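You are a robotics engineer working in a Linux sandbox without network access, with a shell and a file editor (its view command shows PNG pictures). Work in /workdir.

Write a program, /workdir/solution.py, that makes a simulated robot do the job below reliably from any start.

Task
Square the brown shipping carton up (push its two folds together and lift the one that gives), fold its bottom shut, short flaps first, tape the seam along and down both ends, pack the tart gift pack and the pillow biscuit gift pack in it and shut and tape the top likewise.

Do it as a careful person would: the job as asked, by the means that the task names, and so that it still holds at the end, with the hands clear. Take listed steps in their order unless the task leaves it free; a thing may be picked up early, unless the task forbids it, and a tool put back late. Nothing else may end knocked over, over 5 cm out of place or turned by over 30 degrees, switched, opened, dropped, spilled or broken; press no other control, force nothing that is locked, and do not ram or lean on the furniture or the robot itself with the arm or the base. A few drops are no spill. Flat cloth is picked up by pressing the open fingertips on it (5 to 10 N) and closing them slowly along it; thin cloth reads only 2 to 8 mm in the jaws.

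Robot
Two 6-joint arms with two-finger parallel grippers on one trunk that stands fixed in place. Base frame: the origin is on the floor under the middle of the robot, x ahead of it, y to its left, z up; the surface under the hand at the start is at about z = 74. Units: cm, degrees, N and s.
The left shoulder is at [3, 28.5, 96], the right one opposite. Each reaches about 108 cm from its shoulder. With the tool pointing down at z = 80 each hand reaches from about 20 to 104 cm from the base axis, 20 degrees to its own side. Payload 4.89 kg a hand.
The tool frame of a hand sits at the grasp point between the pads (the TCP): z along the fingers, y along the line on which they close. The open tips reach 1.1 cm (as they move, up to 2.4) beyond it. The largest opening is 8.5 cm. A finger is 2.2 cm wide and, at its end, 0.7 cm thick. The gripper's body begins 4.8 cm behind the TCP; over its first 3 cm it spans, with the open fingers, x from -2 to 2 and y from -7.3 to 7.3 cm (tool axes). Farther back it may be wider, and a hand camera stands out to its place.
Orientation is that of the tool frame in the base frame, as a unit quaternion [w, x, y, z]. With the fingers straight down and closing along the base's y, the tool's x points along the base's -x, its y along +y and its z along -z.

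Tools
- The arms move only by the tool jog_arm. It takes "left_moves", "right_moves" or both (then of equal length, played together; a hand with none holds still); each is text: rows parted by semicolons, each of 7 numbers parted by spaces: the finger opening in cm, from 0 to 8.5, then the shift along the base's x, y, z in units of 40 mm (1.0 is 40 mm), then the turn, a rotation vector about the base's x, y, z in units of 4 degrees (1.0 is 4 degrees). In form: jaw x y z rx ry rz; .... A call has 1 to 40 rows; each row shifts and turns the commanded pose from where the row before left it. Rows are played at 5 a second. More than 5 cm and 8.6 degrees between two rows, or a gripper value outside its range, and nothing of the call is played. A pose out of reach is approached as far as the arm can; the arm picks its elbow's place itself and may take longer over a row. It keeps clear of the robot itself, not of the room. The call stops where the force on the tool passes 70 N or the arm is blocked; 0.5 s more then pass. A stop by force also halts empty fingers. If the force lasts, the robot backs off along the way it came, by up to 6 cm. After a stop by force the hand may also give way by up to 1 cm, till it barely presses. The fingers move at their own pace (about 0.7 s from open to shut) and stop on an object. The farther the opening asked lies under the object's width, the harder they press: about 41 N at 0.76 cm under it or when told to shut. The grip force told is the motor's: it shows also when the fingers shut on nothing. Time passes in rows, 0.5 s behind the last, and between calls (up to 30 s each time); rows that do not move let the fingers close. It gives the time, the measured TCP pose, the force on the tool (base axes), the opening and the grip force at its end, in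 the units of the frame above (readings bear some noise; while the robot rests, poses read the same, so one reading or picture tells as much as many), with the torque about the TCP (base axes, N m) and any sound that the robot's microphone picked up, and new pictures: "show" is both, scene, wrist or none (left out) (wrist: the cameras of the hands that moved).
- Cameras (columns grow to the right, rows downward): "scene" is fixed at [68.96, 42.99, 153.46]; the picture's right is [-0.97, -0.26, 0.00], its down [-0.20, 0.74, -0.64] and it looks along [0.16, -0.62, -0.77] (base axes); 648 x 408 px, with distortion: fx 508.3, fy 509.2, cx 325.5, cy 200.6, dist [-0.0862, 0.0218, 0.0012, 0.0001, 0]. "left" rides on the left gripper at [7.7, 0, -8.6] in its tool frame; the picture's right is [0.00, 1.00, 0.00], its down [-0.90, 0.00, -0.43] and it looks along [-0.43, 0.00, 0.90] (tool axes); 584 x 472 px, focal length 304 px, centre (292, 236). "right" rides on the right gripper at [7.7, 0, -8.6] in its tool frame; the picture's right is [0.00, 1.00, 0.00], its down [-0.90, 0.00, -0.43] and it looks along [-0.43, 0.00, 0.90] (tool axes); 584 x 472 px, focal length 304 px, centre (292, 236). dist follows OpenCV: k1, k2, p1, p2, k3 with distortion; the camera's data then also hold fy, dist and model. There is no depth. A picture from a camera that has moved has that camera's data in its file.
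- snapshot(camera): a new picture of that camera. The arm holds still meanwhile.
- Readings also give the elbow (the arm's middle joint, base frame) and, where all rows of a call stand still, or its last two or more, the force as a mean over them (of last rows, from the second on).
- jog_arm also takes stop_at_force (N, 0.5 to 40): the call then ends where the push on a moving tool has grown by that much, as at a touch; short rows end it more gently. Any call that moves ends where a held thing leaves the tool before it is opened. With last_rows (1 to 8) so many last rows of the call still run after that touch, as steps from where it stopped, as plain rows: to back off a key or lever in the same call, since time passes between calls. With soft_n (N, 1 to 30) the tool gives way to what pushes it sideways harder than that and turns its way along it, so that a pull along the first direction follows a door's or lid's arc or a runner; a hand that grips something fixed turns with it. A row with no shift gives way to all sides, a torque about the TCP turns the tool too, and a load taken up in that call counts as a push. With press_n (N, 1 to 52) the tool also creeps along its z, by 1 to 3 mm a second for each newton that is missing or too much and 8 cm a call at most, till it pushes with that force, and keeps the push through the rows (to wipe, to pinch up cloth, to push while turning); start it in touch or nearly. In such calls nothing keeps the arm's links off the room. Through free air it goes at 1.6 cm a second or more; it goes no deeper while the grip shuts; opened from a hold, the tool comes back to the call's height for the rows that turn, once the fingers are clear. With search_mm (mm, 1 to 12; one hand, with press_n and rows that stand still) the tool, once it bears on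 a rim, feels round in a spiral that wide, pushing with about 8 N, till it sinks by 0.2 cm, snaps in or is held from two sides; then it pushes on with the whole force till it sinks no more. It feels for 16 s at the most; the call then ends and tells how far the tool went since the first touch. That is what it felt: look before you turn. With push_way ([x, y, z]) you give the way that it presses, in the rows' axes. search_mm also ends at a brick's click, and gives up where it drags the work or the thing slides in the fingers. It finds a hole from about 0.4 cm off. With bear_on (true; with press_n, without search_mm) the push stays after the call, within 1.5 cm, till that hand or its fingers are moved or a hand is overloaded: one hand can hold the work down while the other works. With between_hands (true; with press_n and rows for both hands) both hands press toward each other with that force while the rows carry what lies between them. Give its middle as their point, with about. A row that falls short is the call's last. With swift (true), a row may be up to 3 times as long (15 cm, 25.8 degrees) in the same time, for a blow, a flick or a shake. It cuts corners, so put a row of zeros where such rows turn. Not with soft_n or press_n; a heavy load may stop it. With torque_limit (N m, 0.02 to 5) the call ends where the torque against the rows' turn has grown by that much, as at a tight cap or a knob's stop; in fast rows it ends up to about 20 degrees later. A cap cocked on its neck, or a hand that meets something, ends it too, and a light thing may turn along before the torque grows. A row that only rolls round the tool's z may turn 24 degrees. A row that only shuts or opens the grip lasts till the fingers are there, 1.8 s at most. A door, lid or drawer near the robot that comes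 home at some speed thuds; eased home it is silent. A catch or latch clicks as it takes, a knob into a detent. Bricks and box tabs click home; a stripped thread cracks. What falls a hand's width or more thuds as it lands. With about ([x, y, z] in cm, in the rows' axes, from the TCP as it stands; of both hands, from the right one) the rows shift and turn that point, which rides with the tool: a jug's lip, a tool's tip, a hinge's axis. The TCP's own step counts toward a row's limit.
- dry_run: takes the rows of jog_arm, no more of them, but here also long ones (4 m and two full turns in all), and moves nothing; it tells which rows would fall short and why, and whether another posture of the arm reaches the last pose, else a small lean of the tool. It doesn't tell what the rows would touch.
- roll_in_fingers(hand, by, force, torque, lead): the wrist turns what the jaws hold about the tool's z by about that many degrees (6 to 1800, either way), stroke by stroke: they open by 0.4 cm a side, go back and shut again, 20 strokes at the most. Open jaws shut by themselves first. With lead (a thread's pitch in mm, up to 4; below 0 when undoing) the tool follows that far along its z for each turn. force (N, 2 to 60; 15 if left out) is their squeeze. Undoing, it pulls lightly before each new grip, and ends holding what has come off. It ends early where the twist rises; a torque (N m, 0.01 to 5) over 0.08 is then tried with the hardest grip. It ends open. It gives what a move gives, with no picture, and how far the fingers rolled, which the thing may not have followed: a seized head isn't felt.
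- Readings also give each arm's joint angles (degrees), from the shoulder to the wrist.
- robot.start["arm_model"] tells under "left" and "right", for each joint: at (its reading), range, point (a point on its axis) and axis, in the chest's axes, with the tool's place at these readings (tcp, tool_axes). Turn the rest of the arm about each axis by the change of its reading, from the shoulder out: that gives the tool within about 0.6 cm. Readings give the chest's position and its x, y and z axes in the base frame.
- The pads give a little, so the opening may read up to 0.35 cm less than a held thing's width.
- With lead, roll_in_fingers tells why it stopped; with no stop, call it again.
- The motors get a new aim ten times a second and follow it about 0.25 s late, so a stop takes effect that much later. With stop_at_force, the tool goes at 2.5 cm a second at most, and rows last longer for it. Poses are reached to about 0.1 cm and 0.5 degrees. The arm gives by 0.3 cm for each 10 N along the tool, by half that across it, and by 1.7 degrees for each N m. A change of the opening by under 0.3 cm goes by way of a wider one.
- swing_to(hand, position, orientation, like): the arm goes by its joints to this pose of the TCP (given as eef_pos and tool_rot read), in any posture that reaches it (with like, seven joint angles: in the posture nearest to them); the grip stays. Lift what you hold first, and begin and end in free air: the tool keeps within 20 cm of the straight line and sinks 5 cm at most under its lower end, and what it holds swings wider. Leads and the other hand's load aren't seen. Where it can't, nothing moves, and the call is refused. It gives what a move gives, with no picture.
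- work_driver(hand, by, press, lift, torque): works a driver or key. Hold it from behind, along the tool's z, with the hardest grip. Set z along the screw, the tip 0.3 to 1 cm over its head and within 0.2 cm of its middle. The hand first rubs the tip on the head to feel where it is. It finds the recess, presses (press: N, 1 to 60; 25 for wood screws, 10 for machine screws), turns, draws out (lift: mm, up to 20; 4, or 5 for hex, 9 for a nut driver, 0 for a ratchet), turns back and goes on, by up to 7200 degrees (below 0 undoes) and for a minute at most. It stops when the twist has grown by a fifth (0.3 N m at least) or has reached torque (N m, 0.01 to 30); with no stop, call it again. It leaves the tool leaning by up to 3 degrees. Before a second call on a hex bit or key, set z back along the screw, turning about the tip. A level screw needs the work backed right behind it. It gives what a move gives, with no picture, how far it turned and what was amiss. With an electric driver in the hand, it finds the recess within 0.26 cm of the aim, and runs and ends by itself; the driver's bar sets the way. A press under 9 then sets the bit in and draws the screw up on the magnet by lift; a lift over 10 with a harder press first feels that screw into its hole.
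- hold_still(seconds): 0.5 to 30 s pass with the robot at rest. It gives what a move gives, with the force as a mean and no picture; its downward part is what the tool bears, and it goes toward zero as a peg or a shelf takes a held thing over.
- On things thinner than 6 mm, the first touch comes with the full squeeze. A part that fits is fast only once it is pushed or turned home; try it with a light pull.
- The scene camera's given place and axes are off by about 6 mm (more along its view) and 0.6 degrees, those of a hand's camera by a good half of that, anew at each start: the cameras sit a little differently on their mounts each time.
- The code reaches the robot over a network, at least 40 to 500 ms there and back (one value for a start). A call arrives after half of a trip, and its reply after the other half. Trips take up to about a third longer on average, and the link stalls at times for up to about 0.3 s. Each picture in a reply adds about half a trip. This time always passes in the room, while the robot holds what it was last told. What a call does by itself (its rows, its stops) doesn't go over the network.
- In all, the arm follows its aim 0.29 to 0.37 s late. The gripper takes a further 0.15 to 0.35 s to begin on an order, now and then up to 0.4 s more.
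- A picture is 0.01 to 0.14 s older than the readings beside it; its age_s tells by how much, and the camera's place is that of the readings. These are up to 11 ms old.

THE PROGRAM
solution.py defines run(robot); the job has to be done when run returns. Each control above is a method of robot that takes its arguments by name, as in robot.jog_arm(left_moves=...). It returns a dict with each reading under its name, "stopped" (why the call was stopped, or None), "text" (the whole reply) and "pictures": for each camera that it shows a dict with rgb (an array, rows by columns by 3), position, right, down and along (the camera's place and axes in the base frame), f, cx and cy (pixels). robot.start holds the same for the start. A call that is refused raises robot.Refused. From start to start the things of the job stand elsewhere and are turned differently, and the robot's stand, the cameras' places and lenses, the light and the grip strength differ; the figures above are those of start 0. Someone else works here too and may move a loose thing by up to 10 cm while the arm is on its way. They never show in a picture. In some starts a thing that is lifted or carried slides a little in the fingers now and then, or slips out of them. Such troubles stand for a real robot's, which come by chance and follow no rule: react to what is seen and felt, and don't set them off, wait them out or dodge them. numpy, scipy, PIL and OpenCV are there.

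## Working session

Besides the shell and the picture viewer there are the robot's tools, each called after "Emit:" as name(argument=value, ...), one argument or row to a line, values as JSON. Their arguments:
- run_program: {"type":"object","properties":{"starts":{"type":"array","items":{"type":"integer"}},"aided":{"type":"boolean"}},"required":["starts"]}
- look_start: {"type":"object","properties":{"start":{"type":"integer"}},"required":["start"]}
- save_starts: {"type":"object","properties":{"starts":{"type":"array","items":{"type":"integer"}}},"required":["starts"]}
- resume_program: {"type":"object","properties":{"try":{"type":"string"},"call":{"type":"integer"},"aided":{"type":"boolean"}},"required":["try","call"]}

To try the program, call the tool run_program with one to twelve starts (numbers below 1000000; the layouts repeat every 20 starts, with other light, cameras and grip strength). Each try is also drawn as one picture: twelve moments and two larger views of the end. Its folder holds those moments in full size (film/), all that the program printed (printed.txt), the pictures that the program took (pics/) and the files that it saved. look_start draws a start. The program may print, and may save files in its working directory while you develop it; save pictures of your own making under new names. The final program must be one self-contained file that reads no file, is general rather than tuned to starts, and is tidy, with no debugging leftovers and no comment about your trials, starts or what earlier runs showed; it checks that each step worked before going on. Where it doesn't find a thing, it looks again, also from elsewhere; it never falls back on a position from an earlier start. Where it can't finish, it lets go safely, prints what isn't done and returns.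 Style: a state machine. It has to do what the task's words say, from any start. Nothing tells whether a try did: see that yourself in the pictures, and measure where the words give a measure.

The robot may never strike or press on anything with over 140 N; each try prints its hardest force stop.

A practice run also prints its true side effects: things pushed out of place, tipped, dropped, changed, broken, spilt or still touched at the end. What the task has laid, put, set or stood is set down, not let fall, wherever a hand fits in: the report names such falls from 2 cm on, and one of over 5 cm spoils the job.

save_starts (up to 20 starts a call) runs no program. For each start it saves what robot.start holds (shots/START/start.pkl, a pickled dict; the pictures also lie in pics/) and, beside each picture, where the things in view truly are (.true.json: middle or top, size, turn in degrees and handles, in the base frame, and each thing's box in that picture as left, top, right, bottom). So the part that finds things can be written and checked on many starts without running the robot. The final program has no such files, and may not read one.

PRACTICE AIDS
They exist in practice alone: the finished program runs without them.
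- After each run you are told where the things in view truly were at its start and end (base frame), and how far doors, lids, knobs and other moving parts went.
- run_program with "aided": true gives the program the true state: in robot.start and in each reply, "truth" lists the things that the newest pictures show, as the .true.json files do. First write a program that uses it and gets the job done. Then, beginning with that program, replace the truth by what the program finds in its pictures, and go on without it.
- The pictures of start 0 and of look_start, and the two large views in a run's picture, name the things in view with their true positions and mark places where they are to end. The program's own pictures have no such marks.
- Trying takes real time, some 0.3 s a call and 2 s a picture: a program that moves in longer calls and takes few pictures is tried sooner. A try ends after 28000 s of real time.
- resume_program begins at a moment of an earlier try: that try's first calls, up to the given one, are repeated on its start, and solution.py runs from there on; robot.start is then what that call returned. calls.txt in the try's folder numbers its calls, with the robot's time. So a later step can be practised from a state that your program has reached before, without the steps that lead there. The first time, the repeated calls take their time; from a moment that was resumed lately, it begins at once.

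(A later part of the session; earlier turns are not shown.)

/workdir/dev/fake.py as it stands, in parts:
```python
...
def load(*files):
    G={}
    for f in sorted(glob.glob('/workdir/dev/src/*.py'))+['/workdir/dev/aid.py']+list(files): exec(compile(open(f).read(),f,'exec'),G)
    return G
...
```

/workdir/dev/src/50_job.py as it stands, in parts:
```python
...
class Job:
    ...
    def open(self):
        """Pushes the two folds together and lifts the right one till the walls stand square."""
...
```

Emit:
run_program(
  starts=[201,202,203,204,205,206,207,208,209,210],
)

```text
start 201: the program ran to its end; ended at 838 s after 301 calls; force stops 0; side effects: none; picture: runs/047_start201/film.png
truly, at the start (base frame, cm): brown shipping carton middle [83.2, -11.7, 74.2], turned -87.0 degrees; tart gift pack middle [74.5, 9.0, 75.9], turned -145.0 degrees; brown shipping carton inside top [78.7, -11.9, 81.3], turned -87.0 degrees; pillow biscuit gift pack middle [90.3, 10.5, 75.9], turned -37.0 degrees; brown shipping carton back bottom flap middle [75.3, -26.1, 75.1], turned to 0.0 degrees (shut 90.0, open 0.0); brown shipping carton right bottom flap middle [75.8, -29.1, 74.4], turned to -0.0 degrees (shut 90.0, open 0.0); brown shipping carton front bottom flap middle [74.6, -12.1, 74.2], turned to 0.0 degrees (shut 90.0, open 0.0); blue tape gun middle [74.3, -44.5, 76.9], turned 2.0 degrees; brown shipping carton left bottom flap middle [74.8, -9.1, 74.8], turned to 0.0 degrees (shut 90.0, open 0.0); brown shipping carton back wall middle [83.9, -25.6, 75.1], turned to 178.0 degrees (shut 90.0, open 0.0); brown shipping carton left wall middle [83.1, -8.6, 74.8], turned to 2.0 degrees (shut 90.0, open 0.0)
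truly, at the end (base frame, cm): brown shipping carton middle [64.6, -18.7, 79.2], turned 152.0 degrees; brown shipping carton left top flap middle [73.8, -15.4, 83.9], turned to 90.0 degrees (shut 90.0, open 0.0); brown shipping carton left wall middle [76.9, -17.1, 79.2], turned to 89.7 degrees (shut 90.0, open 0.0); brown shipping carton right top flap middle [62.1, -9.2, 83.9], turned to 90.0 degrees (shut 90.0, open 0.0); brown shipping carton front top flap middle [66.2, -15.5, 84.3], turned to 90.3 degrees (shut 90.0, open 0.0); brown shipping carton back top flap middle [69.6, -9.1, 84.3], turned to 90.3 degrees (shut 90.0, open 0.0); brown shipping carton right wall middle [58.9, -7.5, 79.2], turned to 89.7 degrees (shut 90.0, open 0.0); blue tape gun middle [73.9, -45.3, 76.9], turned -8.0 degrees; brown shipping carton back wall middle [71.3, -5.9, 79.2], turned to 90.3 degrees (shut 90.0, open 0.0); carton leaflet middle [109.4, -20.3, 87.3], turned -79.0 degrees
truly, parts that move: brown shipping carton back bottom flap turns from 90 (shut) to 0 (open) degrees: 0 at the start, -1.5 to 90.3 on the way, 90 at the end; brown shipping carton right bottom flap turns from 90 (shut) to 0 (open) degrees: -0 at the start, -2 to 139.2 on the way, 89.7 at the end; brown shipping carton front bottom flap turns from 90 (shut) to 0 (open) degrees: 0 at the start, -1.5 to 90.3 on the way, 90 at the end; brown shipping carton left bottom flap turns from 90 (shut) to 0 (open) degrees: 0 at the start, -24.4 to 144.1 on the way, 89.7 at the end; brown shipping carton back wall turns from 90 (shut) to 0 (open) degrees: 178 at the start, 45 to 178 on the way, 90.3 at the end; brown shipping carton left wall turns from 90 (shut) to 0 (open) degrees: 2 at the start, 2 to 135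 on the way, 89.7 at the end; brown shipping carton left top flap turns from 90 (shut) to 0 (open) degrees: 0 at the start, 0 to 134.5 on the way, 90 at the end; brown shipping carton front top flap turns from 90 (shut) to 0 (open) degrees: 0 at the start, -54.6 to 90.3 on the way, 90.3 at the end
The carton is packed and taped shut.

start 202: the program ran to its end; ended at 811 s after 303 calls; force stops 0; side effects: none; picture: runs/047_start202/film.png
truly, at the start (base frame, cm): brown shipping carton middle [65.5, -19.4, 74.2], turned -90.0 degrees; tart gift pack middle [59.0, -0.4, 75.9], turned 1.0 degrees; brown shipping carton inside top [61.0, -19.4, 81.3], turned -90.0 degrees; pillow biscuit gift pack middle [77.1, -0.5, 75.9], turned -107.0 degrees; brown shipping carton back bottom flap middle [56.9, -33.4, 75.1], turned to 0.0 degrees (shut 90.0, open 0.0); brown shipping carton back wall middle [65.5, -33.4, 75.1], turned to 178.0 degrees (shut 90.0, open 0.0); brown shipping carton back top flap middle [74.1, -33.4, 75.1], turned to 0.0 degrees (shut 90.0, open 0.0); blue tape gun middle [64.3, -54.5, 76.9], turned 2.0 degrees; brown shipping carton front bottom flap middle [56.9, -19.4, 74.2], turned to 0.0 degrees (shut 90.0, open 0.0); brown shipping carton left bottom flap middle [57.3, -16.4, 74.8], turned to 0.0 degrees (shut 90.0, open 0.0); brown shipping carton left wall middle [65.5, -16.4, 74.8], turned to 2.0 degrees (shut 90.0, open 0.0); brown shipping carton front top flap middle [74.1, -19.4, 74.2], turned to 0.0 degrees (shut 90.0, open 0.0); brown shipping carton left top flap middle [73.7, -16.4, 74.8], turned to 0.0 degrees (shut 90.0, open 0.0)
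truly, at the end (base frame, cm): brown shipping carton middle [63.1, -27.5, 79.2], turned 150.0 degrees; brown shipping carton left top flap middle [72.3, -24.6, 83.9], turned to 89.9 degrees (shut 90.0, open 0.0); brown shipping carton left wall middle [75.5, -26.3, 79.2], turned to 89.4 degrees (shut 90.0, open 0.0); brown shipping carton right top flap middle [60.9, -17.9, 83.9], turned to 89.9 degrees (shut 90.0, open 0.0); brown shipping carton front top flap middle [64.9, -24.4, 84.3], turned to 90.3 degrees (shut 90.0, open 0.0); brown shipping carton back top flap middle [68.4, -18.1, 84.3], turned to 90.3 degrees (shut 90.0, open 0.0); carton leaflet middle [99.9, -26.4, 87.3], turned -90.0 degrees; brown shipping carton right wall middle [57.8, -16.2, 79.2], turned to 89.4 degrees (shut 90.0, open 0.0); brown shipping carton back wall middle [70.2, -15.0, 79.2], turned to 90.6 degrees (shut 90.0, open 0.0); blue tape gun middle [64.8, -55.3, 76.9], turned -8.0 degrees
truly, parts that move: brown shipping carton back bottom flap turns from 90 (shut) to 0 (open) degrees: 0 at the start, -0.1 to 90.2 on the way, 90 at the end; brown shipping carton back wall turns from 90 (shut) to 0 (open) degrees: 178 at the start, 45 to 178 on the way, 90.6 at the end; brown shipping carton back top flap turns from 90 (shut) to 0 (open) degrees: 0 at the start, -54.7 to 90.3 on the way, 90.3 at the end; brown shipping carton front bottom flap turns from 90 (shut) to 0 (open) degrees: 0 at the start, 0 to 90.3 on the way, 90 at the end; brown shipping carton left bottom flap turns from 90 (shut) to 0 (open) degrees: 0 at the start, -26.5 to 144.8 on the way, 89.7 at the end; brown shipping carton left wall turns from 90 (shut) to 0 (open) degrees: 2 at the start, 2 to 135 on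 the way, 89.4 at the end; brown shipping carton front top flap turns from 90 (shut) to 0 (open) degrees: 0 at the start, -53.6 to 90.3 on the way, 90.3 at the end; brown shipping carton left top flap turns from 90 (shut) to 0 (open) degrees: 0 at the start, 0 to 136.3 on the way, 89.9 at the end
The carton is packed and taped shut.

start 203: the program ran to its end; ended at 898 s after 302 calls; force stops 0; side effects: none; picture: runs/047_start203/film.png
truly, at the start (base frame, cm): brown shipping carton middle [78.1, -11.1, 74.2], turned -76.0 degrees; tart gift pack middle [75.8, 5.2, 75.9], turned 11.0 degrees; brown shipping carton inside top [73.8, -12.2, 81.3], turned -76.0 degrees; pillow biscuit gift pack middle [93.3, 8.4, 75.9], turned -1.0 degrees; brown shipping carton back bottom flap middle [73.1, -26.8, 75.1], turned to 0.0 degrees (shut 90.0, open 0.0); brown shipping carton back wall middle [81.5, -24.7, 75.1], turned to 178.0 degrees (shut 90.0, open 0.0); brown shipping carton front bottom flap middle [69.7, -13.2, 74.2], turned to 0.0 degrees (shut 90.0, open 0.0); brown shipping carton left bottom flap middle [69.4, -10.2, 74.8], turned to 0.0 degrees (shut 90.0, open 0.0); brown shipping carton left wall middle [77.4, -8.2, 74.8], turned to 2.0 degrees (shut 90.0, open 0.0); blue tape gun middle [79.3, -44.5, 76.9], turned 2.0 degrees; brown shipping carton back top flap middle [89.8, -22.7, 75.1], turned to 0.0 degrees (shut 90.0, open 0.0); brown shipping carton front top flap middle [86.5, -9.1, 74.2], turned to 0.0 degrees (shut 90.0, open 0.0); brown shipping carton left top flap middle [85.4, -6.2, 74.8], turned to 0.0 degrees (shut 90.0, open 0.0)
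truly, at the end (base frame, cm): brown shipping carton middle [68.6, -17.6, 79.2], turned 147.0 degrees; brown shipping carton left top flap middle [78.0, -15.2, 83.9], turned to 90.0 degrees (shut 90.0, open 0.0); brown shipping carton left wall middle [81.0, -17.1, 79.2], turned to 89.3 degrees (shut 90.0, open 0.0); brown shipping carton right top flap middle [67.0, -7.9, 83.9], turned to 90.0 degrees (shut 90.0, open 0.0); brown shipping carton front top flap middle [70.6, -14.6, 84.3], turned to 90.3 degrees (shut 90.0, open 0.0); brown shipping carton back top flap middle [74.5, -8.5, 84.3], turned to 90.3 degrees (shut 90.0, open 0.0); brown shipping carton right wall middle [64.0, -5.9, 79.2], turned to 89.3 degrees (shut 90.0, open 0.0); blue tape gun middle [79.2, -44.8, 76.9], turned -8.0 degrees; carton leaflet middle [108.8, -26.8, 87.3], turned -85.0 degrees; brown shipping carton back wall middle [76.4, -5.5, 79.2], turned to 90.7 degrees (shut 90.0, open 0.0)
truly, parts that move: brown shipping carton back bottom flap turns from 90 (shut) to 0 (open) degrees: 0 at the start, -0.1 to 90.3 on the way, 90 at the end; brown shipping carton back wall turns from 90 (shut) to 0 (open) degrees: 178 at the start, 45 to 178 on the way, 90.7 at the end; brown shipping carton front bottom flap turns from 90 (shut) to 0 (open) degrees: 0 at the start, 0 to 90.3 on the way, 90 at the end; brown shipping carton left bottom flap turns from 90 (shut) to 0 (open) degrees: 0 at the start, -26.6 to 142.2 on the way, 89.7 at the end; brown shipping carton left wall turns from 90 (shut) to 0 (open) degrees: 2 at the start, 2 to 135 on the way, 89.3 at the end; brown shipping carton back top flap turns from 90 (shut) to 0 (open) degrees: 0 at the start, -55 to 90.3 on the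 way, 90.3 at the end; brown shipping carton front top flap turns from 90 (shut) to 0 (open) degrees: 0 at the start, -53.8 to 90.3 on the way, 90.3 at the end; brown shipping carton left top flap turns from 90 (shut) to 0 (open) degrees: 0 at the start, 0 to 136.7 on the way, 90 at the end
The carton is packed and taped shut.

start 204: the program ran to its end; ended at 870 s after 317 calls; force stops 0; side effects: none; picture: runs/047_start204/film.png
truly, at the start (base frame, cm): brown shipping carton middle [78.2, -9.6, 74.2], turned -92.0 degrees; tart gift pack middle [80.6, 12.1, 75.9], turned 10.0 degrees; brown shipping carton inside top [73.7, -9.5, 81.3], turned -92.0 degrees; pillow biscuit gift pack middle [97.6, 5.2, 75.9], turned 177.0 degrees; brown shipping carton back bottom flap middle [69.1, -23.3, 75.1], turned to 0.0 degrees (shut 90.0, open 0.0); brown shipping carton back wall middle [77.8, -23.6, 75.1], turned to 178.0 degrees (shut 90.0, open 0.0); brown shipping carton left bottom flap middle [70.0, -6.3, 74.8], turned to 0.0 degrees (shut 90.0, open 0.0); brown shipping carton front bottom flap middle [69.5, -9.3, 74.2], turned to 0.0 degrees (shut 90.0, open 0.0); blue tape gun middle [79.3, -44.5, 76.9], turned 2.0 degrees; brown shipping carton back top flap middle [86.4, -23.8, 75.1], turned to 0.0 degrees (shut 90.0, open 0.0); brown shipping carton left wall middle [78.2, -6.6, 74.8], turned to 2.0 degrees (shut 90.0, open 0.0); brown shipping carton front top flap middle [86.8, -9.8, 74.2], turned to 0.0 degrees (shut 90.0, open 0.0); brown shipping carton left top flap middle [86.5, -6.8, 74.8], turned to 0.0 degrees (shut 90.0, open 0.0)
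truly, at the end (base frame, cm): brown shipping carton middle [68.2, -17.0, 79.2], turned 147.0 degrees; brown shipping carton left top flap middle [77.6, -14.6, 83.9], turned to 90.0 degrees (shut 90.0, open 0.0); brown shipping carton left wall middle [80.6, -16.5, 79.2], turned to 89.4 degrees (shut 90.0, open 0.0); brown shipping carton right top flap middle [66.5, -7.3, 83.9], turned to 90.0 degrees (shut 90.0, open 0.0); brown shipping carton front top flap middle [70.1, -14.0, 84.3], turned to 90.3 degrees (shut 90.0, open 0.0); brown shipping carton back top flap middle [74.0, -7.8, 84.3], turned to 90.3 degrees (shut 90.0, open 0.0); brown shipping carton right wall middle [63.5, -5.3, 79.2], turned to 89.4 degrees (shut 90.0, open 0.0); carton leaflet middle [107.2, -29.2, 87.3], turned -92.0 degrees; blue tape gun middle [79.1, -44.5, 76.9], turned -8.0 degrees; brown shipping carton back wall middle [75.9, -4.9, 79.2], turned to 90.6 degrees (shut 90.0, open 0.0)
truly, parts that move: brown shipping carton back bottom flap turns from 90 (shut) to 0 (open) degrees: 0 at the start, -1.5 to 90.2 on the way, 90 at the end; brown shipping carton back wall turns from 90 (shut) to 0 (open) degrees: 178 at the start, 45 to 178 on the way, 90.6 at the end; brown shipping carton left bottom flap turns from 90 (shut) to 0 (open) degrees: 0 at the start, -26.7 to 142.6 on the way, 89.7 at the end; brown shipping carton front bottom flap turns from 90 (shut) to 0 (open) degrees: 0 at the start, -1.5 to 90.3 on the way, 90 at the end; brown shipping carton back top flap turns from 90 (shut) to 0 (open) degrees: 0 at the start, -54.7 to 90.3 on the way, 90.3 at the end; brown shipping carton left wall turns from 90 (shut) to 0 (open) degrees: 2 at the start, 2 to 135 on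 the way, 89.4 at the end; brown shipping carton front top flap turns from 90 (shut) to 0 (open) degrees: 0 at the start, -54 to 90.3 on the way, 90.3 at the end; brown shipping carton left top flap turns from 90 (shut) to 0 (open) degrees: 0 at the start, 0 to 136.7 on the way, 90 at the end
The carton is packed and taped shut.

start 205: the program ran to its end; ended at 931 s after 326 calls; force stops 0; side effects: none; picture: runs/047_start205/film.png
truly, at the start (base frame, cm): brown shipping carton middle [75.2, -24.7, 74.2], turned -1.0 degrees; tart gift pack middle [70.9, -0.8, 75.9], turned 73.0 degrees; brown shipping carton inside top [75.1, -29.2, 81.3], turned -1.0 degrees; pillow biscuit gift pack middle [88.9, -1.4, 75.9], turned 69.0 degrees; brown shipping carton left bottom flap middle [72.0, -32.9, 74.8], turned to 0.0 degrees (shut 90.0, open 0.0); brown shipping carton left wall middle [72.2, -24.6, 74.8], turned to 2.0 degrees (shut 90.0, open 0.0); brown shipping carton front bottom flap middle [75.0, -33.3, 74.2], turned to 0.0 degrees (shut 90.0, open 0.0); brown shipping carton left top flap middle [72.4, -16.4, 74.8], turned to 0.0 degrees (shut 90.0, open 0.0); brown shipping carton front top flap middle [75.4, -16.1, 74.2], turned to 0.0 degrees (shut 90.0, open 0.0); blue tape gun middle [79.4, -54.5, 76.9], turned 2.0 degrees
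truly, at the end (base frame, cm): brown shipping carton middle [69.4, -26.7, 79.2], turned 143.0 degrees; brown shipping carton left top flap middle [78.9, -24.8, 83.9], turned to 89.9 degrees (shut 90.0, open 0.0); brown shipping carton left wall middle [81.8, -26.9, 79.2], turned to 89.3 degrees (shut 90.0, open 0.0); brown shipping carton right top flap middle [68.3, -16.9, 83.9], turned to 89.9 degrees (shut 90.0, open 0.0); brown shipping carton front top flap middle [71.5, -23.8, 84.3], turned to 90.3 degrees (shut 90.0, open 0.0); brown shipping carton back top flap middle [75.7, -17.9, 84.3], turned to 90.3 degrees (shut 90.0, open 0.0); brown shipping carton right wall middle [65.4, -14.8, 79.2], turned to 89.3 degrees (shut 90.0, open 0.0); blue tape gun middle [80.2, -55.1, 76.9], turned -8.0 degrees; brown shipping carton back wall middle [77.8, -15.0, 79.2], turned to 90.7 degrees (shut 90.0, open 0.0); carton leaflet middle [112.1, -26.3, 87.3], turned -97.0 degrees
truly, parts that move: brown shipping carton left bottom flap turns from 90 (shut) to 0 (open) degrees: 0 at the start, -26.1 to 143.2 on the way, 89.7 at the end; brown shipping carton left wall turns from 90 (shut) to 0 (open) degrees: 2 at the start, 2 to 135 on the way, 89.3 at the end; brown shipping carton front bottom flap turns from 90 (shut) to 0 (open) degrees: 0 at the start, 0 to 90.3 on the way, 90 at the end; brown shipping carton left top flap turns from 90 (shut) to 0 (open) degrees: 0 at the start, 0 to 136 on the way, 89.9 at the end; brown shipping carton front top flap turns from 90 (shut) to 0 (open) degrees: 0 at the start, -54.7 to 90.3 on the way, 90.3 at the end; brown shipping carton back top flap turns from 90 (shut) to 0 (open) degrees: 0 at the start, -51.6 to 90.3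 on the way, 90.3 at the end; brown shipping carton right top flap turns from 90 (shut) to 0 (open) degrees: -0 at the start, -0 to 135.3 on the way, 89.9 at the end; brown shipping carton back bottom flap turns from 90 (shut) to 0 (open) degrees: 0 at the start, -0.1 to 90.3 on the way, 90 at the end
The carton is packed and taped shut.

start 206: the program ran to its end; ended at 883 s after 303 calls; force stops 0; side effects: none; picture: runs/047_start206/film.png
truly, at the start (base frame, cm): brown shipping carton middle [73.8, -6.7, 74.2], turned -111.0 degrees; tart gift pack middle [61.7, 13.9, 75.9], turned -120.0 degrees; brown shipping carton inside top [69.6, -5.1, 81.3], turned -111.0 degrees; pillow biscuit gift pack middle [85.8, 13.5, 75.9], turned 132.0 degrees; brown shipping carton back wall middle [68.8, -19.8, 75.1], turned to 178.0 degrees (shut 90.0, open 0.0); blue tape gun middle [69.3, -39.5, 76.9], turned 2.0 degrees; brown shipping carton back top flap middle [76.9, -22.8, 75.1], turned to 0.0 degrees (shut 90.0, open 0.0); brown shipping carton back bottom flap middle [60.7, -16.7, 75.1], turned to 0.0 degrees (shut 90.0, open 0.0); brown shipping carton front top flap middle [81.8, -9.8, 74.2], turned to 0.0 degrees (shut 90.0, open 0.0); brown shipping carton front bottom flap middle [65.7, -3.6, 74.2], turned to 0.0 degrees (shut 90.0, open 0.0); brown shipping carton left wall middle [74.8, -3.9, 74.8], turned to 2.0 degrees (shut 90.0, open 0.0); brown shipping carton left top flap middle [82.5, -6.8, 74.8], turned to 0.0 degrees (shut 90.0, open 0.0); brown shipping carton left bottom flap middle [67.1, -1.0, 74.8], turned to 0.0 degrees (shut 90.0, open 0.0); carton leaflet middle [103.4, -22.5, 87.3], turned -79.0 degrees
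truly, at the end (base frame, cm): brown shipping carton middle [63.4, -13.7, 79.2], turned 155.0 degrees; brown shipping carton left top flap middle [72.3, -9.9, 83.9], turned to 89.9 degrees (shut 90.0, open 0.0); brown shipping carton left wall middle [75.6, -11.4, 79.2], turned to 89.5 degrees (shut 90.0, open 0.0); brown shipping carton right top flap middle [60.3, -4.3, 83.9], turned to 89.9 degrees (shut 90.0, open 0.0); brown shipping carton front top flap middle [64.9, -10.4, 84.3], turned to 90.3 degrees (shut 90.0, open 0.0); brown shipping carton back top flap middle [67.8, -3.8, 84.3], turned to 90.3 degrees (shut 90.0, open 0.0); brown shipping carton right wall middle [57.1, -2.8, 79.2], turned to 89.5 degrees (shut 90.0, open 0.0); carton leaflet middle [103.4, -22.5, 87.3], turned -79.0 degrees; brown shipping carton back wall middle [69.3, -0.6, 79.2], turned to 90.5 degrees (shut 90.0, open 0.0); blue tape gun middle [69.7, -39.3, 76.9], turned -7.0 degrees
truly, parts that move: brown shipping carton back wall turns from 90 (shut) to 0 (open) degrees: 178 at the start, 45 to 178 on the way, 90.5 at the end; brown shipping carton back top flap turns from 90 (shut) to 0 (open) degrees: 0 at the start, -54.5 to 90.3 on the way, 90.3 at the end; brown shipping carton back bottom flap turns from 90 (shut) to 0 (open) degrees: 0 at the start, -1.5 to 90.3 on the way, 90 at the end; brown shipping carton front top flap turns from 90 (shut) to 0 (open) degrees: 0 at the start, -54 to 90.3 on the way, 90.3 at the end; brown shipping carton front bottom flap turns from 90 (shut) to 0 (open) degrees: 0 at the start, -1.5 to 90.3 on the way, 90 at the end; brown shipping carton left wall turns from 90 (shut) to 0 (open) degrees: 2 at the start, 2 to 135 on the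 way, 89.5 at the end; brown shipping carton left top flap turns from 90 (shut) to 0 (open) degrees: 0 at the start, 0 to 134.9 on the way, 89.9 at the end; brown shipping carton left bottom flap turns from 90 (shut) to 0 (open) degrees: 0 at the start, -28.6 to 145.3 on the way, 89.7 at the end
The carton is packed and taped shut.

start 207: the program ran to its end; ended at 829 s after 299 calls; force stops 0; side effects: none; picture: runs/047_start207/film.png
truly, at the start (base frame, cm): brown shipping carton middle [67.1, -9.9, 74.2], turned -84.0 degrees; tart gift pack middle [68.1, 9.1, 75.9], turned 105.0 degrees; brown shipping carton inside top [62.7, -10.3, 81.3], turned -84.0 degrees; pillow biscuit gift pack middle [88.5, 5.2, 75.9], turned -4.0 degrees; brown shipping carton back bottom flap middle [60.0, -24.7, 75.1], turned to 0.0 degrees (shut 90.0, open 0.0); brown shipping carton back wall middle [68.6, -23.8, 75.1], turned to 178.0 degrees (shut 90.0, open 0.0); blue tape gun middle [69.3, -44.5, 76.9], turned 2.0 degrees; brown shipping carton back top flap middle [77.1, -22.9, 75.1], turned to 0.0 degrees (shut 90.0, open 0.0); brown shipping carton front bottom flap middle [58.5, -10.7, 74.2], turned to 0.0 degrees (shut 90.0, open 0.0); brown shipping carton left bottom flap middle [58.6, -7.7, 74.8], turned to 0.0 degrees (shut 90.0, open 0.0); brown shipping carton left wall middle [66.8, -6.9, 74.8], turned to 2.0 degrees (shut 90.0, open 0.0); brown shipping carton front top flap middle [75.7, -9.0, 74.2], turned to 0.0 degrees (shut 90.0, open 0.0); brown shipping carton left top flap middle [75.0, -6.0, 74.8], turned to 0.0 degrees (shut 90.0, open 0.0); carton leaflet middle [99.5, -23.2, 87.3], turned -98.0 degrees
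truly, at the end (base frame, cm): brown shipping carton middle [63.1, -18.7, 79.2], turned 152.0 degrees; brown shipping carton left top flap middle [72.3, -15.4, 83.9], turned to 90.0 degrees (shut 90.0, open 0.0); brown shipping carton left wall middle [75.5, -17.1, 79.2], turned to 89.8 degrees (shut 90.0, open 0.0); brown shipping carton right top flap middle [60.6, -9.3, 83.9], turned to 90.0 degrees (shut 90.0, open 0.0); brown shipping carton front top flap middle [64.8, -15.6, 84.3], turned to 90.3 degrees (shut 90.0, open 0.0); carton leaflet middle [99.5, -23.2, 87.3], turned -98.0 degrees; brown shipping carton back top flap middle [68.1, -9.1, 84.3], turned to 90.3 degrees (shut 90.0, open 0.0); brown shipping carton right wall middle [57.4, -7.6, 79.2], turned to 89.8 degrees (shut 90.0, open 0.0); brown shipping carton back wall middle [69.7, -6.0, 79.2], turned to 90.2 degrees (shut 90.0, open 0.0); blue tape gun middle [69.4, -45.3, 76.9], turned -8.0 degrees
truly, parts that move: brown shipping carton back bottom flap turns from 90 (shut) to 0 (open) degrees: 0 at the start, -0.2 to 90.3 on the way, 90 at the end; brown shipping carton back wall turns from 90 (shut) to 0 (open) degrees: 178 at the start, 45 to 178 on the way, 90.2 at the end; brown shipping carton back top flap turns from 90 (shut) to 0 (open) degrees: 0 at the start, -53.6 to 90.3 on the way, 90.3 at the end; brown shipping carton front bottom flap turns from 90 (shut) to 0 (open) degrees: 0 at the start, 0 to 90.3 on the way, 90 at the end; brown shipping carton left bottom flap turns from 90 (shut) to 0 (open) degrees: 0 at the start, -28.6 to 143.5 on the way, 89.7 at the end; brown shipping carton left wall turns from 90 (shut) to 0 (open) degrees: 2 at the start, 2 to 135 on the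 way, 89.8 at the end; brown shipping carton front top flap turns from 90 (shut) to 0 (open) degrees: 0 at the start, -55.5 to 90.3 on the way, 90.3 at the end; brown shipping carton left top flap turns from 90 (shut) to 0 (open) degrees: 0 at the start, 0 to 135.8 on the way, 90 at the end
The carton is packed and taped shut.

start 208: the program ran to its end; ended at 819 s after 302 calls; force stops 0; side effects: none; picture: runs/047_start208/film.png
truly, at the start (base frame, cm): brown shipping carton middle [65.8, -10.7, 74.2], turned -80.0 degrees; tart gift pack middle [59.1, 8.3, 75.9], turned -1.0 degrees; brown shipping carton inside top [61.5, -11.4, 81.3], turned -80.0 degrees; pillow biscuit gift pack middle [76.8, 8.1, 75.9], turned -154.0 degrees; brown shipping carton back bottom flap middle [59.7, -25.9, 75.1], turned to 0.0 degrees (shut 90.0, open 0.0); brown shipping carton back wall middle [68.2, -24.5, 75.1], turned to 178.0 degrees (shut 90.0, open 0.0); blue tape gun middle [64.3, -44.5, 76.9], turned 2.0 degrees; brown shipping carton front bottom flap middle [57.3, -12.2, 74.2], turned to 0.0 degrees (shut 90.0, open 0.0); brown shipping carton back top flap middle [76.7, -23.0, 75.1], turned to 0.0 degrees (shut 90.0, open 0.0); brown shipping carton left bottom flap middle [57.2, -9.1, 74.8], turned to 0.0 degrees (shut 90.0, open 0.0); brown shipping carton left wall middle [65.3, -7.7, 74.8], turned to 2.0 degrees (shut 90.0, open 0.0); brown shipping carton left top flap middle [73.5, -6.3, 74.8], turned to 0.0 degrees (shut 90.0, open 0.0); brown shipping carton front top flap middle [74.4, -9.2, 74.2], turned to 0.0 degrees (shut 90.0, open 0.0)
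truly, at the end (base frame, cm): brown shipping carton middle [63.5, -18.2, 79.2], turned 154.0 degrees; brown shipping carton left top flap middle [72.5, -14.6, 83.9], turned to 90.0 degrees (shut 90.0, open 0.0); brown shipping carton left wall middle [75.7, -16.2, 79.2], turned to 89.4 degrees (shut 90.0, open 0.0); brown shipping carton right top flap middle [60.6, -8.8, 83.9], turned to 90.0 degrees (shut 90.0, open 0.0); carton leaflet middle [98.5, -17.6, 87.3], turned -97.0 degrees; brown shipping carton front top flap middle [65.0, -15.0, 84.3], turned to 90.3 degrees (shut 90.0, open 0.0); brown shipping carton back top flap middle [68.0, -8.5, 84.3], turned to 90.3 degrees (shut 90.0, open 0.0); brown shipping carton right wall middle [57.4, -7.3, 79.2], turned to 89.4 degrees (shut 90.0, open 0.0); brown shipping carton back wall middle [69.6, -5.2, 79.2], turned to 90.6 degrees (shut 90.0, open 0.0); blue tape gun middle [64.4, -44.8, 76.9], turned -8.0 degrees
truly, parts that move: brown shipping carton back bottom flap turns from 90 (shut) to 0 (open) degrees: 0 at the start, -0.2 to 90.3 on the way, 90 at the end; brown shipping carton back wall turns from 90 (shut) to 0 (open) degrees: 178 at the start, 45 to 178 on the way, 90.6 at the end; brown shipping carton front bottom flap turns from 90 (shut) to 0 (open) degrees: 0 at the start, 0 to 90.3 on the way, 90 at the end; brown shipping carton back top flap turns from 90 (shut) to 0 (open) degrees: 0 at the start, -52.1 to 90.3 on the way, 90.3 at the end; brown shipping carton left bottom flap turns from 90 (shut) to 0 (open) degrees: 0 at the start, -26.8 to 143.3 on the way, 89.7 at the end; brown shipping carton left wall turns from 90 (shut) to 0 (open) degrees: 2 at the start, 2 to 135 on the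 way, 89.4 at the end; brown shipping carton left top flap turns from 90 (shut) to 0 (open) degrees: 0 at the start, 0 to 136.1 on the way, 90 at the end; brown shipping carton front top flap turns from 90 (shut) to 0 (open) degrees: 0 at the start, -55.6 to 90.3 on the way, 90.3 at the end
The carton is packed and taped shut.

start 209: the program ran to its end; ended at 856 s after 309 calls; force stops 0; side effects: none; picture: runs/047_start209/film.png
truly, at the start (base frame, cm): brown shipping carton middle [82.0, -13.8, 74.2], turned -81.0 degrees; tart gift pack middle [75.3, 7.1, 75.9], turned -178.0 degrees; brown shipping carton inside top [77.6, -14.5, 81.3], turned -81.0 degrees; pillow biscuit gift pack middle [96.7, 6.0, 75.9], turned 119.0 degrees; brown shipping carton back bottom flap middle [75.7, -29.0, 75.1], turned to 0.0 degrees (shut 90.0, open 0.0); brown shipping carton front bottom flap middle [73.5, -15.2, 74.2], turned to 0.0 degrees (shut 90.0, open 0.0); brown shipping carton back wall middle [84.2, -27.6, 75.1], turned to 178.0 degrees (shut 90.0, open 0.0); brown shipping carton left bottom flap middle [73.4, -12.1, 74.8], turned to 0.0 degrees (shut 90.0, open 0.0); brown shipping carton left wall middle [81.6, -10.8, 74.8], turned to 2.0 degrees (shut 90.0, open 0.0); blue tape gun middle [79.3, -49.5, 76.9], turned 2.0 degrees; brown shipping carton back top flap middle [92.8, -26.2, 75.1], turned to 0.0 degrees (shut 90.0, open 0.0); brown shipping carton front top flap middle [90.6, -12.4, 74.2], turned to 0.0 degrees (shut 90.0, open 0.0); brown shipping carton left top flap middle [89.7, -9.5, 74.8], turned to 0.0 degrees (shut 90.0, open 0.0)
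truly, at the end (base frame, cm): brown shipping carton middle [68.7, -21.6, 79.2], turned 146.0 degrees; brown shipping carton left top flap middle [78.2, -19.3, 83.9], turned to 90.0 degrees (shut 90.0, open 0.0); brown shipping carton left wall middle [81.1, -21.3, 79.2], turned to 89.4 degrees (shut 90.0, open 0.0); brown shipping carton right top flap middle [67.2, -11.8, 83.9], turned to 90.0 degrees (shut 90.0, open 0.0); brown shipping carton front top flap middle [70.7, -18.6, 84.3], turned to 90.3 degrees (shut 90.0, open 0.0); brown shipping carton back top flap middle [74.7, -12.5, 84.3], turned to 90.3 degrees (shut 90.0, open 0.0); brown shipping carton right wall middle [64.3, -9.9, 79.2], turned to 89.4 degrees (shut 90.0, open 0.0); blue tape gun middle [79.3, -49.8, 76.9], turned -8.0 degrees; brown shipping carton back wall middle [76.7, -9.6, 79.2], turned to 90.6 degrees (shut 90.0, open 0.0); carton leaflet middle [115.1, -28.2, 87.3], turned -91.0 degrees
truly, parts that move: brown shipping carton back bottom flap turns from 90 (shut) to 0 (open) degrees: 0 at the start, -0.2 to 90.3 on the way, 90 at the end; brown shipping carton front bottom flap turns from 90 (shut) to 0 (open) degrees: 0 at the start, 0 to 90.3 on the way, 90 at the end; brown shipping carton back wall turns from 90 (shut) to 0 (open) degrees: 178 at the start, 45 to 178 on the way, 90.6 at the end; brown shipping carton left bottom flap turns from 90 (shut) to 0 (open) degrees: 0 at the start, -26.5 to 143.2 on the way, 89.7 at the end; brown shipping carton left wall turns from 90 (shut) to 0 (open) degrees: 2 at the start, 2 to 135 on the way, 89.4 at the end; brown shipping carton back top flap turns from 90 (shut) to 0 (open) degrees: 0 at the start, -53.2 to 90.3 on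 the way, 90.3 at the end; brown shipping carton front top flap turns from 90 (shut) to 0 (open) degrees: 0 at the start, -54.2 to 90.3 on the way, 90.3 at the end; brown shipping carton left top flap turns from 90 (shut) to 0 (open) degrees: 0 at the start, 0 to 136.5 on the way, 90 at the end
The carton is packed and taped shut.

start 210: the program ran to its end; ended at 929 s after 302 calls; force stops 0; side effects: none; picture: runs/047_start210/film.png
truly, at the start (base frame, cm): brown shipping carton middle [73.2, -21.6, 74.2], turned -78.0 degrees; tart gift pack middle [71.9, -1.6, 75.9], turned -90.0 degrees; brown shipping carton inside top [68.8, -22.5, 81.3], turned -78.0 degrees; pillow biscuit gift pack middle [93.2, 2.0, 75.9], turned 173.0 degrees; brown shipping carton back bottom flap middle [67.7, -37.1, 75.1], turned to 0.0 degrees (shut 90.0, open 0.0); brown shipping carton front bottom flap middle [64.8, -23.4, 74.2], turned to 0.0 degrees (shut 90.0, open 0.0); brown shipping carton left bottom flap middle [64.5, -20.4, 74.8], turned to 0.0 degrees (shut 90.0, open 0.0); brown shipping carton back wall middle [76.1, -35.2, 75.1], turned to 178.0 degrees (shut 90.0, open 0.0); brown shipping carton left wall middle [72.6, -18.6, 74.8], turned to 2.0 degrees (shut 90.0, open 0.0); brown shipping carton back top flap middle [84.6, -33.4, 75.1], turned to 0.0 degrees (shut 90.0, open 0.0); brown shipping carton left top flap middle [80.6, -16.9, 74.8], turned to 0.0 degrees (shut 90.0, open 0.0); brown shipping carton front top flap middle [81.6, -19.7, 74.2], turned to 0.0 degrees (shut 90.0, open 0.0); blue tape gun middle [79.3, -54.5, 76.9], turned 2.0 degrees
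truly, at the end (base frame, cm): brown shipping carton middle [68.0, -26.6, 79.2], turned 143.0 degrees; brown shipping carton left top flap middle [77.5, -24.8, 83.9], turned to 90.0 degrees (shut 90.0, open 0.0); brown shipping carton left wall middle [80.4, -26.9, 79.2], turned to 89.3 degrees (shut 90.0, open 0.0); brown shipping carton right top flap middle [67.0, -16.8, 83.9], turned to 90.0 degrees (shut 90.0, open 0.0); brown shipping carton front top flap middle [70.2, -23.7, 84.3], turned to 90.3 degrees (shut 90.0, open 0.0); brown shipping carton back top flap middle [74.4, -17.8, 84.3], turned to 90.3 degrees (shut 90.0, open 0.0); brown shipping carton right wall middle [64.1, -14.7, 79.2], turned to 89.3 degrees (shut 90.0, open 0.0); blue tape gun middle [79.5, -55.5, 76.9], turned -8.0 degrees; brown shipping carton back wall middle [76.5, -15.0, 79.2], turned to 90.7 degrees (shut 90.0, open 0.0); carton leaflet middle [107.1, -24.4, 87.3], turned -92.0 degrees
truly, parts that move: brown shipping carton back bottom flap turns from 90 (shut) to 0 (open) degrees: 0 at the start, -0.1 to 90.2 on the way, 90 at the end; brown shipping carton front bottom flap turns from 90 (shut) to 0 (open) degrees: 0 at the start, 0 to 90.3 on the way, 90 at the end; brown shipping carton left bottom flap turns from 90 (shut) to 0 (open) degrees: 0 at the start, -27.2 to 143.9 on the way, 89.7 at the end; brown shipping carton back wall turns from 90 (shut) to 0 (open) degrees: 178 at the start, 45 to 178 on the way, 90.7 at the end; brown shipping carton left wall turns from 90 (shut) to 0 (open) degrees: 2 at the start, 2 to 135 on the way, 89.3 at the end; brown shipping carton back top flap turns from 90 (shut) to 0 (open) degrees: 0 at the start, -54 to 90.3 on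 the way, 90.3 at the end; brown shipping carton left top flap turns from 90 (shut) to 0 (open) degrees: 0 at the start, 0 to 136.7 on the way, 90 at the end; brown shipping carton front top flap turns from 90 (shut) to 0 (open) degrees: 0 at the start, -54.3 to 90.3 on the way, 90.3 at the end
The carton is packed and taped shut.
```

```bash
cd /workdir && ls runs/047_start201 runs/047_start201/film && ls runs/047_start201/pics | wc -l && ls runs/047_start201/pics | tail -12 && for s in runs/047_*; do echo $s: $(cat $s/printed.txt | tr '\n' '|'); done
```

```text
runs/047_start201:
calls.txt
film
film.png
pics
printed.txt
solution.py

runs/047_start201/film:
00_0s.png
01_31s.png
02_67s.png
03_98s.png
04_131s.png
05_189s.png
06_272s.png
07_342s.png
08_435s.png
09_545s.png
10_755s.png
11_838s.png
162
299_left.json
299_left.png
342_right.json
342_right.png
344_left.json
344_left.png
345_right.json
345_right.png
348_left.json
348_left.png
349_right.json
349_right.png
runs/047_start201: The carton is packed and taped shut.|
runs/047_start202: The carton is packed and taped shut.|
runs/047_start203: The carton is packed and taped shut.|
runs/047_start204: The carton is packed and taped shut.|
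runs/047_start205: The carton is packed and taped shut.|
runs/047_start206: The carton is packed and taped shut.|
runs/047_start207: The carton is packed and taped shut.|
runs/047_start208: The carton is packed and taped shut.|
runs/047_start209: The carton is packed and taped shut.|
runs/047_start210: The carton is packed and taped shut.|
```

View /workdir/runs/047_start204/film.png

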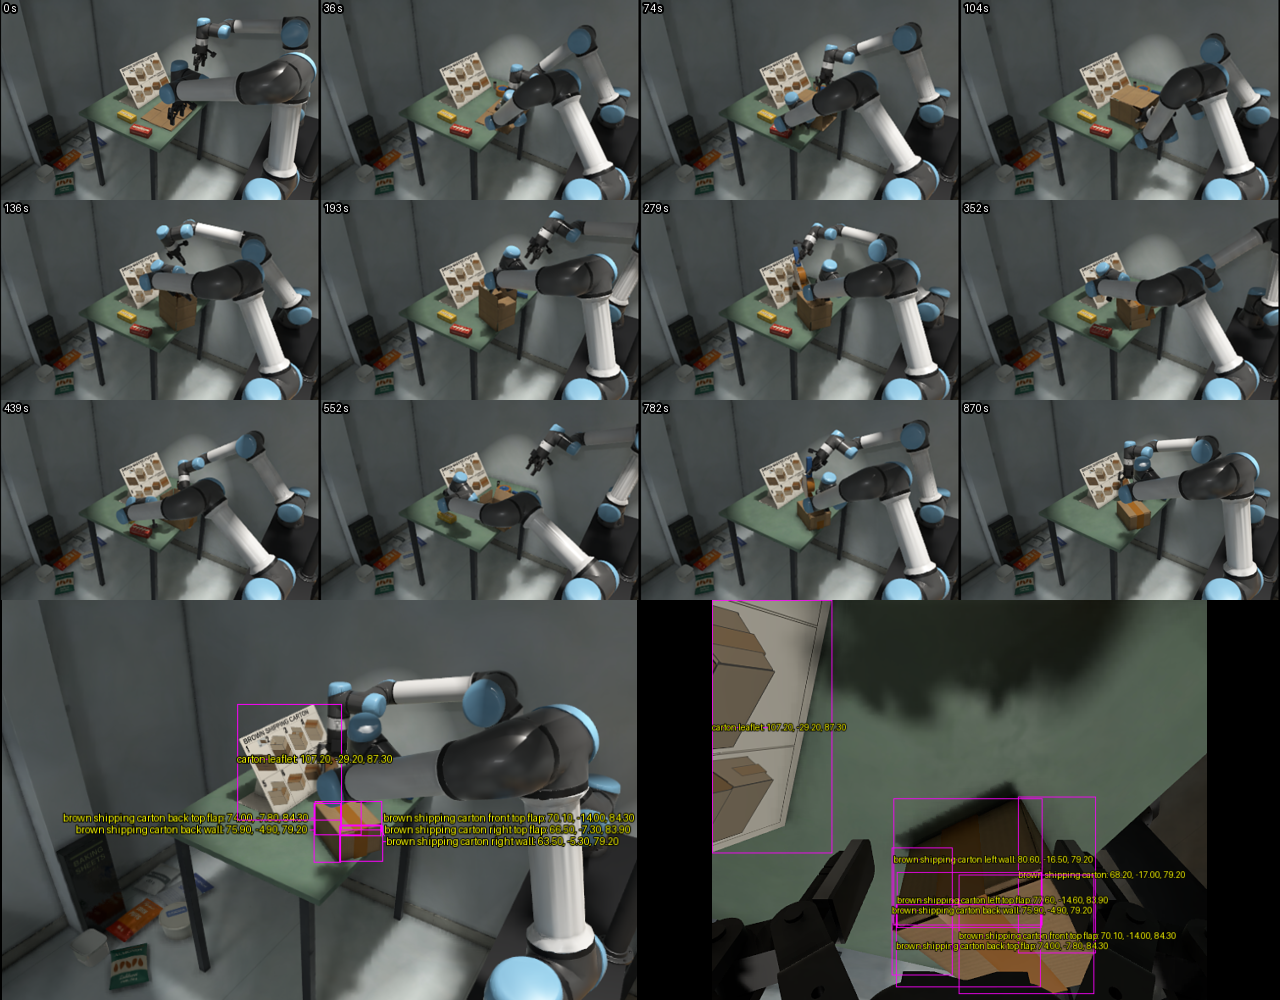

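```bash
cd /workdir && grep -n snapshot runs/047_start201/calls.txt | awk '{print $1,$2,$3,$4,$5}' | tr '\n' ';' | cut -c1-3000; head -5 runs/047_start201/calls.txt | cut -c1-200; ls runs/047_start201/pics/*.png | xargs -n1 basename | tr '\n' ' '; cat runs/047_start201/pics/349_right.json
```

```text
2:2 4.2 s snapshot ;3:3 5.3 s snapshot ;5:5 19.1 s snapshot ;6:6 19.5 s snapshot ;8:8 25.8 s snapshot ;9:9 26.2 s snapshot ;17:17 48.5 s snapshot ;18:18 49.0 s snapshot ;21:21 55.2 s snapshot ;22:22 55.6 s snapshot ;34:34 90.8 s snapshot ;35:35 91.3 s snapshot ;37:37 97.7 s snapshot ;38:38 98.1 s snapshot ;56:56 151.3 s snapshot ;57:57 151.8 s snapshot ;59:59 158.8 s snapshot ;60:60 159.2 s snapshot ;67:67 196.7 s snapshot ;68:68 197.1 s snapshot ;70:70 202.2 s snapshot ;74:74 210.1 s snapshot ;75:75 210.5 s snapshot ;82:82 234.9 s snapshot ;83:83 235.3 s snapshot ;85:85 241.5 s snapshot ;88:88 246.1 s snapshot ;94:94 266.4 s snapshot ;137:137 388.3 s snapshot ;139:139 393.2 s snapshot ;140:140 393.6 s snapshot ;142:142 398.4 s snapshot ;143:143 398.8 s snapshot ;145:145 402.9 s snapshot ;146:146 403.3 s snapshot ;148:148 409.6 s snapshot ;149:149 410.0 s snapshot ;157:157 428.7 s snapshot ;158:158 429.1 s snapshot ;160:160 434.9 s snapshot ;161:161 435.3 s snapshot ;169:169 453.6 s snapshot ;170:170 454.0 s snapshot ;172:172 458.9 s snapshot ;173:173 459.2 s snapshot ;178:178 471.7 s snapshot ;179:179 472.1 s snapshot ;181:181 475.9 s snapshot ;183:183 481.6 s snapshot ;189:189 503.5 s snapshot ;190:190 504.3 s snapshot ;196:196 527.8 s snapshot ;198:198 531.8 s snapshot ;199:199 532.1 s snapshot ;201:201 536.5 s snapshot ;203:203 545.3 s snapshot ;208:208 562.5 s snapshot ;209:209 563.3 s snapshot ;215:215 586.6 s snapshot ;217:217 590.4 s snapshot ;218:218 590.9 s snapshot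 ;220:220 597.6 s snapshot ;221:221 598.0 s snapshot ;228:228 636.1 s snapshot ;229:229 636.5 s snapshot ;231:231 641.6 s snapshot ;235:235 651.4 s snapshot ;236:236 651.8 s snapshot ;243:243 678.6 s snapshot ;244:244 679.0 s snapshot ;246:246 685.4 s snapshot ;249:249 690.1 s snapshot ;255:255 709.7 s snapshot ;295:295 826.8 s snapshot ;297:297 831.6 s snapshot ;298:298 832.0 s snapshot ;300:300 837.5 s snapshot ;301:301 837.9 s snapshot ;
1 4.1 s jog_arm
2 4.2 s snapshot
3 5.3 s snapshot
4 18.9 s jog_arm
5 19.1 s snapshot
000_left.png 000_right.png 000_scene.png 002_left.png 003_right.png 007_left.png 008_right.png 011_left.png 012_right.png 023_left.png 024_right.png 029_left.png 030_right.png 047_left.png 048_right.png 051_left.png 052_right.png 076_left.png 077_right.png 079_left.png 080_right.png 089_left.png 090_right.png 093_left.png 097_left.png 098_right.png 107_left.png 108_right.png 110_right.png 114_right.png 121_left.png 171_right.png 173_left.png 174_right.png 176_left.png 177_right.png 179_left.png 180_right.png 183_left.png 184_right.png 192_left.png 193_right.png 196_left.png 197_right.png 205_left.png 206_right.png 209_left.png 210_right.png 215_left.png 216_right.png 218_left.png 220_left.png 227_right.png 228_left.png 235_left.png 237_left.png 238_right.png 240_left.png 243_left.png 248_right.png 249_left.png 256_left.png 258_left.png 259_right.png 261_left.png 262_right.png 270_left.png 271_right.png 274_left.png 278_left.png 279_right.png 287_left.png 288_right.png 290_right.png 293_right.png 299_left.png 342_right.png 344_left.png 345_right.png 348_left.png 349_right.png {"position": [86.41, -33.35, 97.06], "right": [-0.856, -0.517, -0.0008], "down": [-0.431, 0.7127, 0.5536], "along": [-0.2856, 0.4742, -0.8328], "f": 304.1, "cx": 292.0, "cy": 236.0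, "age_s": 0.022}
```

```bash
cd /workdir && cat > dev/endcheck.py <<'EOF'
"""endcheck.py out.png RUNDIR...: bottom seam (near, far), contents, top seam (near, far)"""
import sys,glob,json,os,numpy as np,cv2
rows=[]
for d in sys.argv[2:]:
    P=[(f,json.load(open(f[:-4]+'.json'))) for f in sorted(glob.glob(d+'/pics/*.png')) if 'scene' not in f]
    far=[i for i,(f,c) in enumerate(P) if 'right' in f and abs(c['position'][2]-97.06)<0.5 and abs(c['along'][2]+0.8328)<0.02 or ('right' in f and abs(c['along'][2]+0.8328)<0.006 and c['position'][2]<100)]
    ins=[i for i,(f,c) in enumerate(P) if 'left' in f and 109<c['position'][2]<112 and c['along'][0]>0.15 and c['along'][1]<-0.4 and abs(c['along'][2]+0.79)<0.03]
    print(d,far,ins)
    def tile(i,y0=0):
        im=cv2.imread(P[i][0]).astype(float)/255
        im=(im**0.7*255).astype(np.uint8)
        im=cv2.resize(im[y0:y0+400,70:514],(311,280),interpolation=cv2.INTER_AREA)
        cv2.putText(im,os.path.basename(d)[-3:]+' '+os.path.basename(P[i][0])[:-4],(4,14),0,0.45,(0,255,255),1)
        return im
    k=[i for i in ins if far[0]<i<far[-1]]
    rows.append(np.hstack([tile(far[0]-1,40),tile(far[0],72),tile(k[-1] if k else far[0],0),tile(far[-1]-1,40),tile(far[-1],72)]))
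cv2.imwrite(sys.argv[1],np.vstack(rows))
EOF
python3 dev/endcheck.py v/e1.png runs/047_start20[1-5]; python3 dev/endcheck.py v/e2.png runs/047_start20[6-9] runs/047_start210; cat runs/047_start201/pics/256_left.json
```

```text
runs/047_start201 [79] []
runs/047_start202 [80] []
runs/047_start203 [80] []
runs/047_start204 [82] []
runs/047_start205 [88] []
runs/047_start206 [80] []
runs/047_start207 [81] []
runs/047_start208 [80] []
runs/047_start209 [82] []
runs/047_start210 [79] []
{"position": [59.01, -2.37, 108.33], "right": [0.8569, 0.5156, -0.0017], "down": [0.4095, -0.6785, 0.6098], "along": [0.3133, -0.5232, -0.7926], "f": 304.1, "cx": 292.0, "cy": 236.0, "age_s": 0.043}
```

```bash
cd /workdir && cat runs/047_start201/pics/177_right.json; echo; sed -i "s/^    far=.*/    far=[i for i,(f,c) in enumerate(P) if 'right' in f and abs(c['along'][2]+0.8328)<0.006 and c['along'][0]<0]/; s/109<c\['position'\]\[2\]<112/107<c['position'][2]<110/" dev/endcheck.py; python3 dev/endcheck.py v/e1.png runs/047_start20[1-5]; python3 dev/endcheck.py v/e2.png runs/047_start20[6-9] runs/047_start210
```

```text
{"position": [86.68, -32.82, 104.05], "right": [-0.8309, -0.5564, 0.0011], "down": [-0.466, 0.6971, 0.5449], "along": [-0.304, 0.4523, -0.8384], "f": 304.1, "cx": 292.0, "cy": 236.0, "age_s": 0.018}
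runs/047_start201 [34, 79] [53, 60]
runs/047_start202 [80] [54, 61]
runs/047_start203 [80] [54, 61]
runs/047_start204 [82] [54, 63]
runs/047_start205 [88] [62, 69]
runs/047_start206 [] [54, 61]Traceback (most recent call last):
  File "/workdir/dev/endcheck.py", line 15, in <module>
    k=[i for i in ins if far[0]<i<far[-1]]
                         ~~~^^^
IndexError: list index out of range
```

```bash
cd /workdir && sed -i "s/abs(c\['along'\]\[2\]+0.8328)<0.006 and c\['along'\]\[0\]<0\]/abs(c['along'][2]+0.835)<0.02 and c['along'][0]<-0.15 and c['along'][1]>0.3 and c['position'][2]<106]/" dev/endcheck.py; python3 dev/endcheck.py v/e1.png runs/047_start20[1-5]; python3 dev/endcheck.py v/e2.png runs/047_start20[6-9] runs/047_start210
```

```text
runs/047_start201 [34, 79] [53, 60]
runs/047_start202 [35, 65, 80] [54, 61]
runs/047_start203 [35, 80] [54, 61]
runs/047_start204 [35, 82] [54, 63]
runs/047_start205 [43, 73, 88] [62, 69]
runs/047_start206 [35, 80] [54, 61]
runs/047_start207 [36, 66, 81] [55, 62]
runs/047_start208 [35, 80] [54, 61]
runs/047_start209 [35, 82] [54, 63]
runs/047_start210 [34, 64, 79] [53, 60]
```

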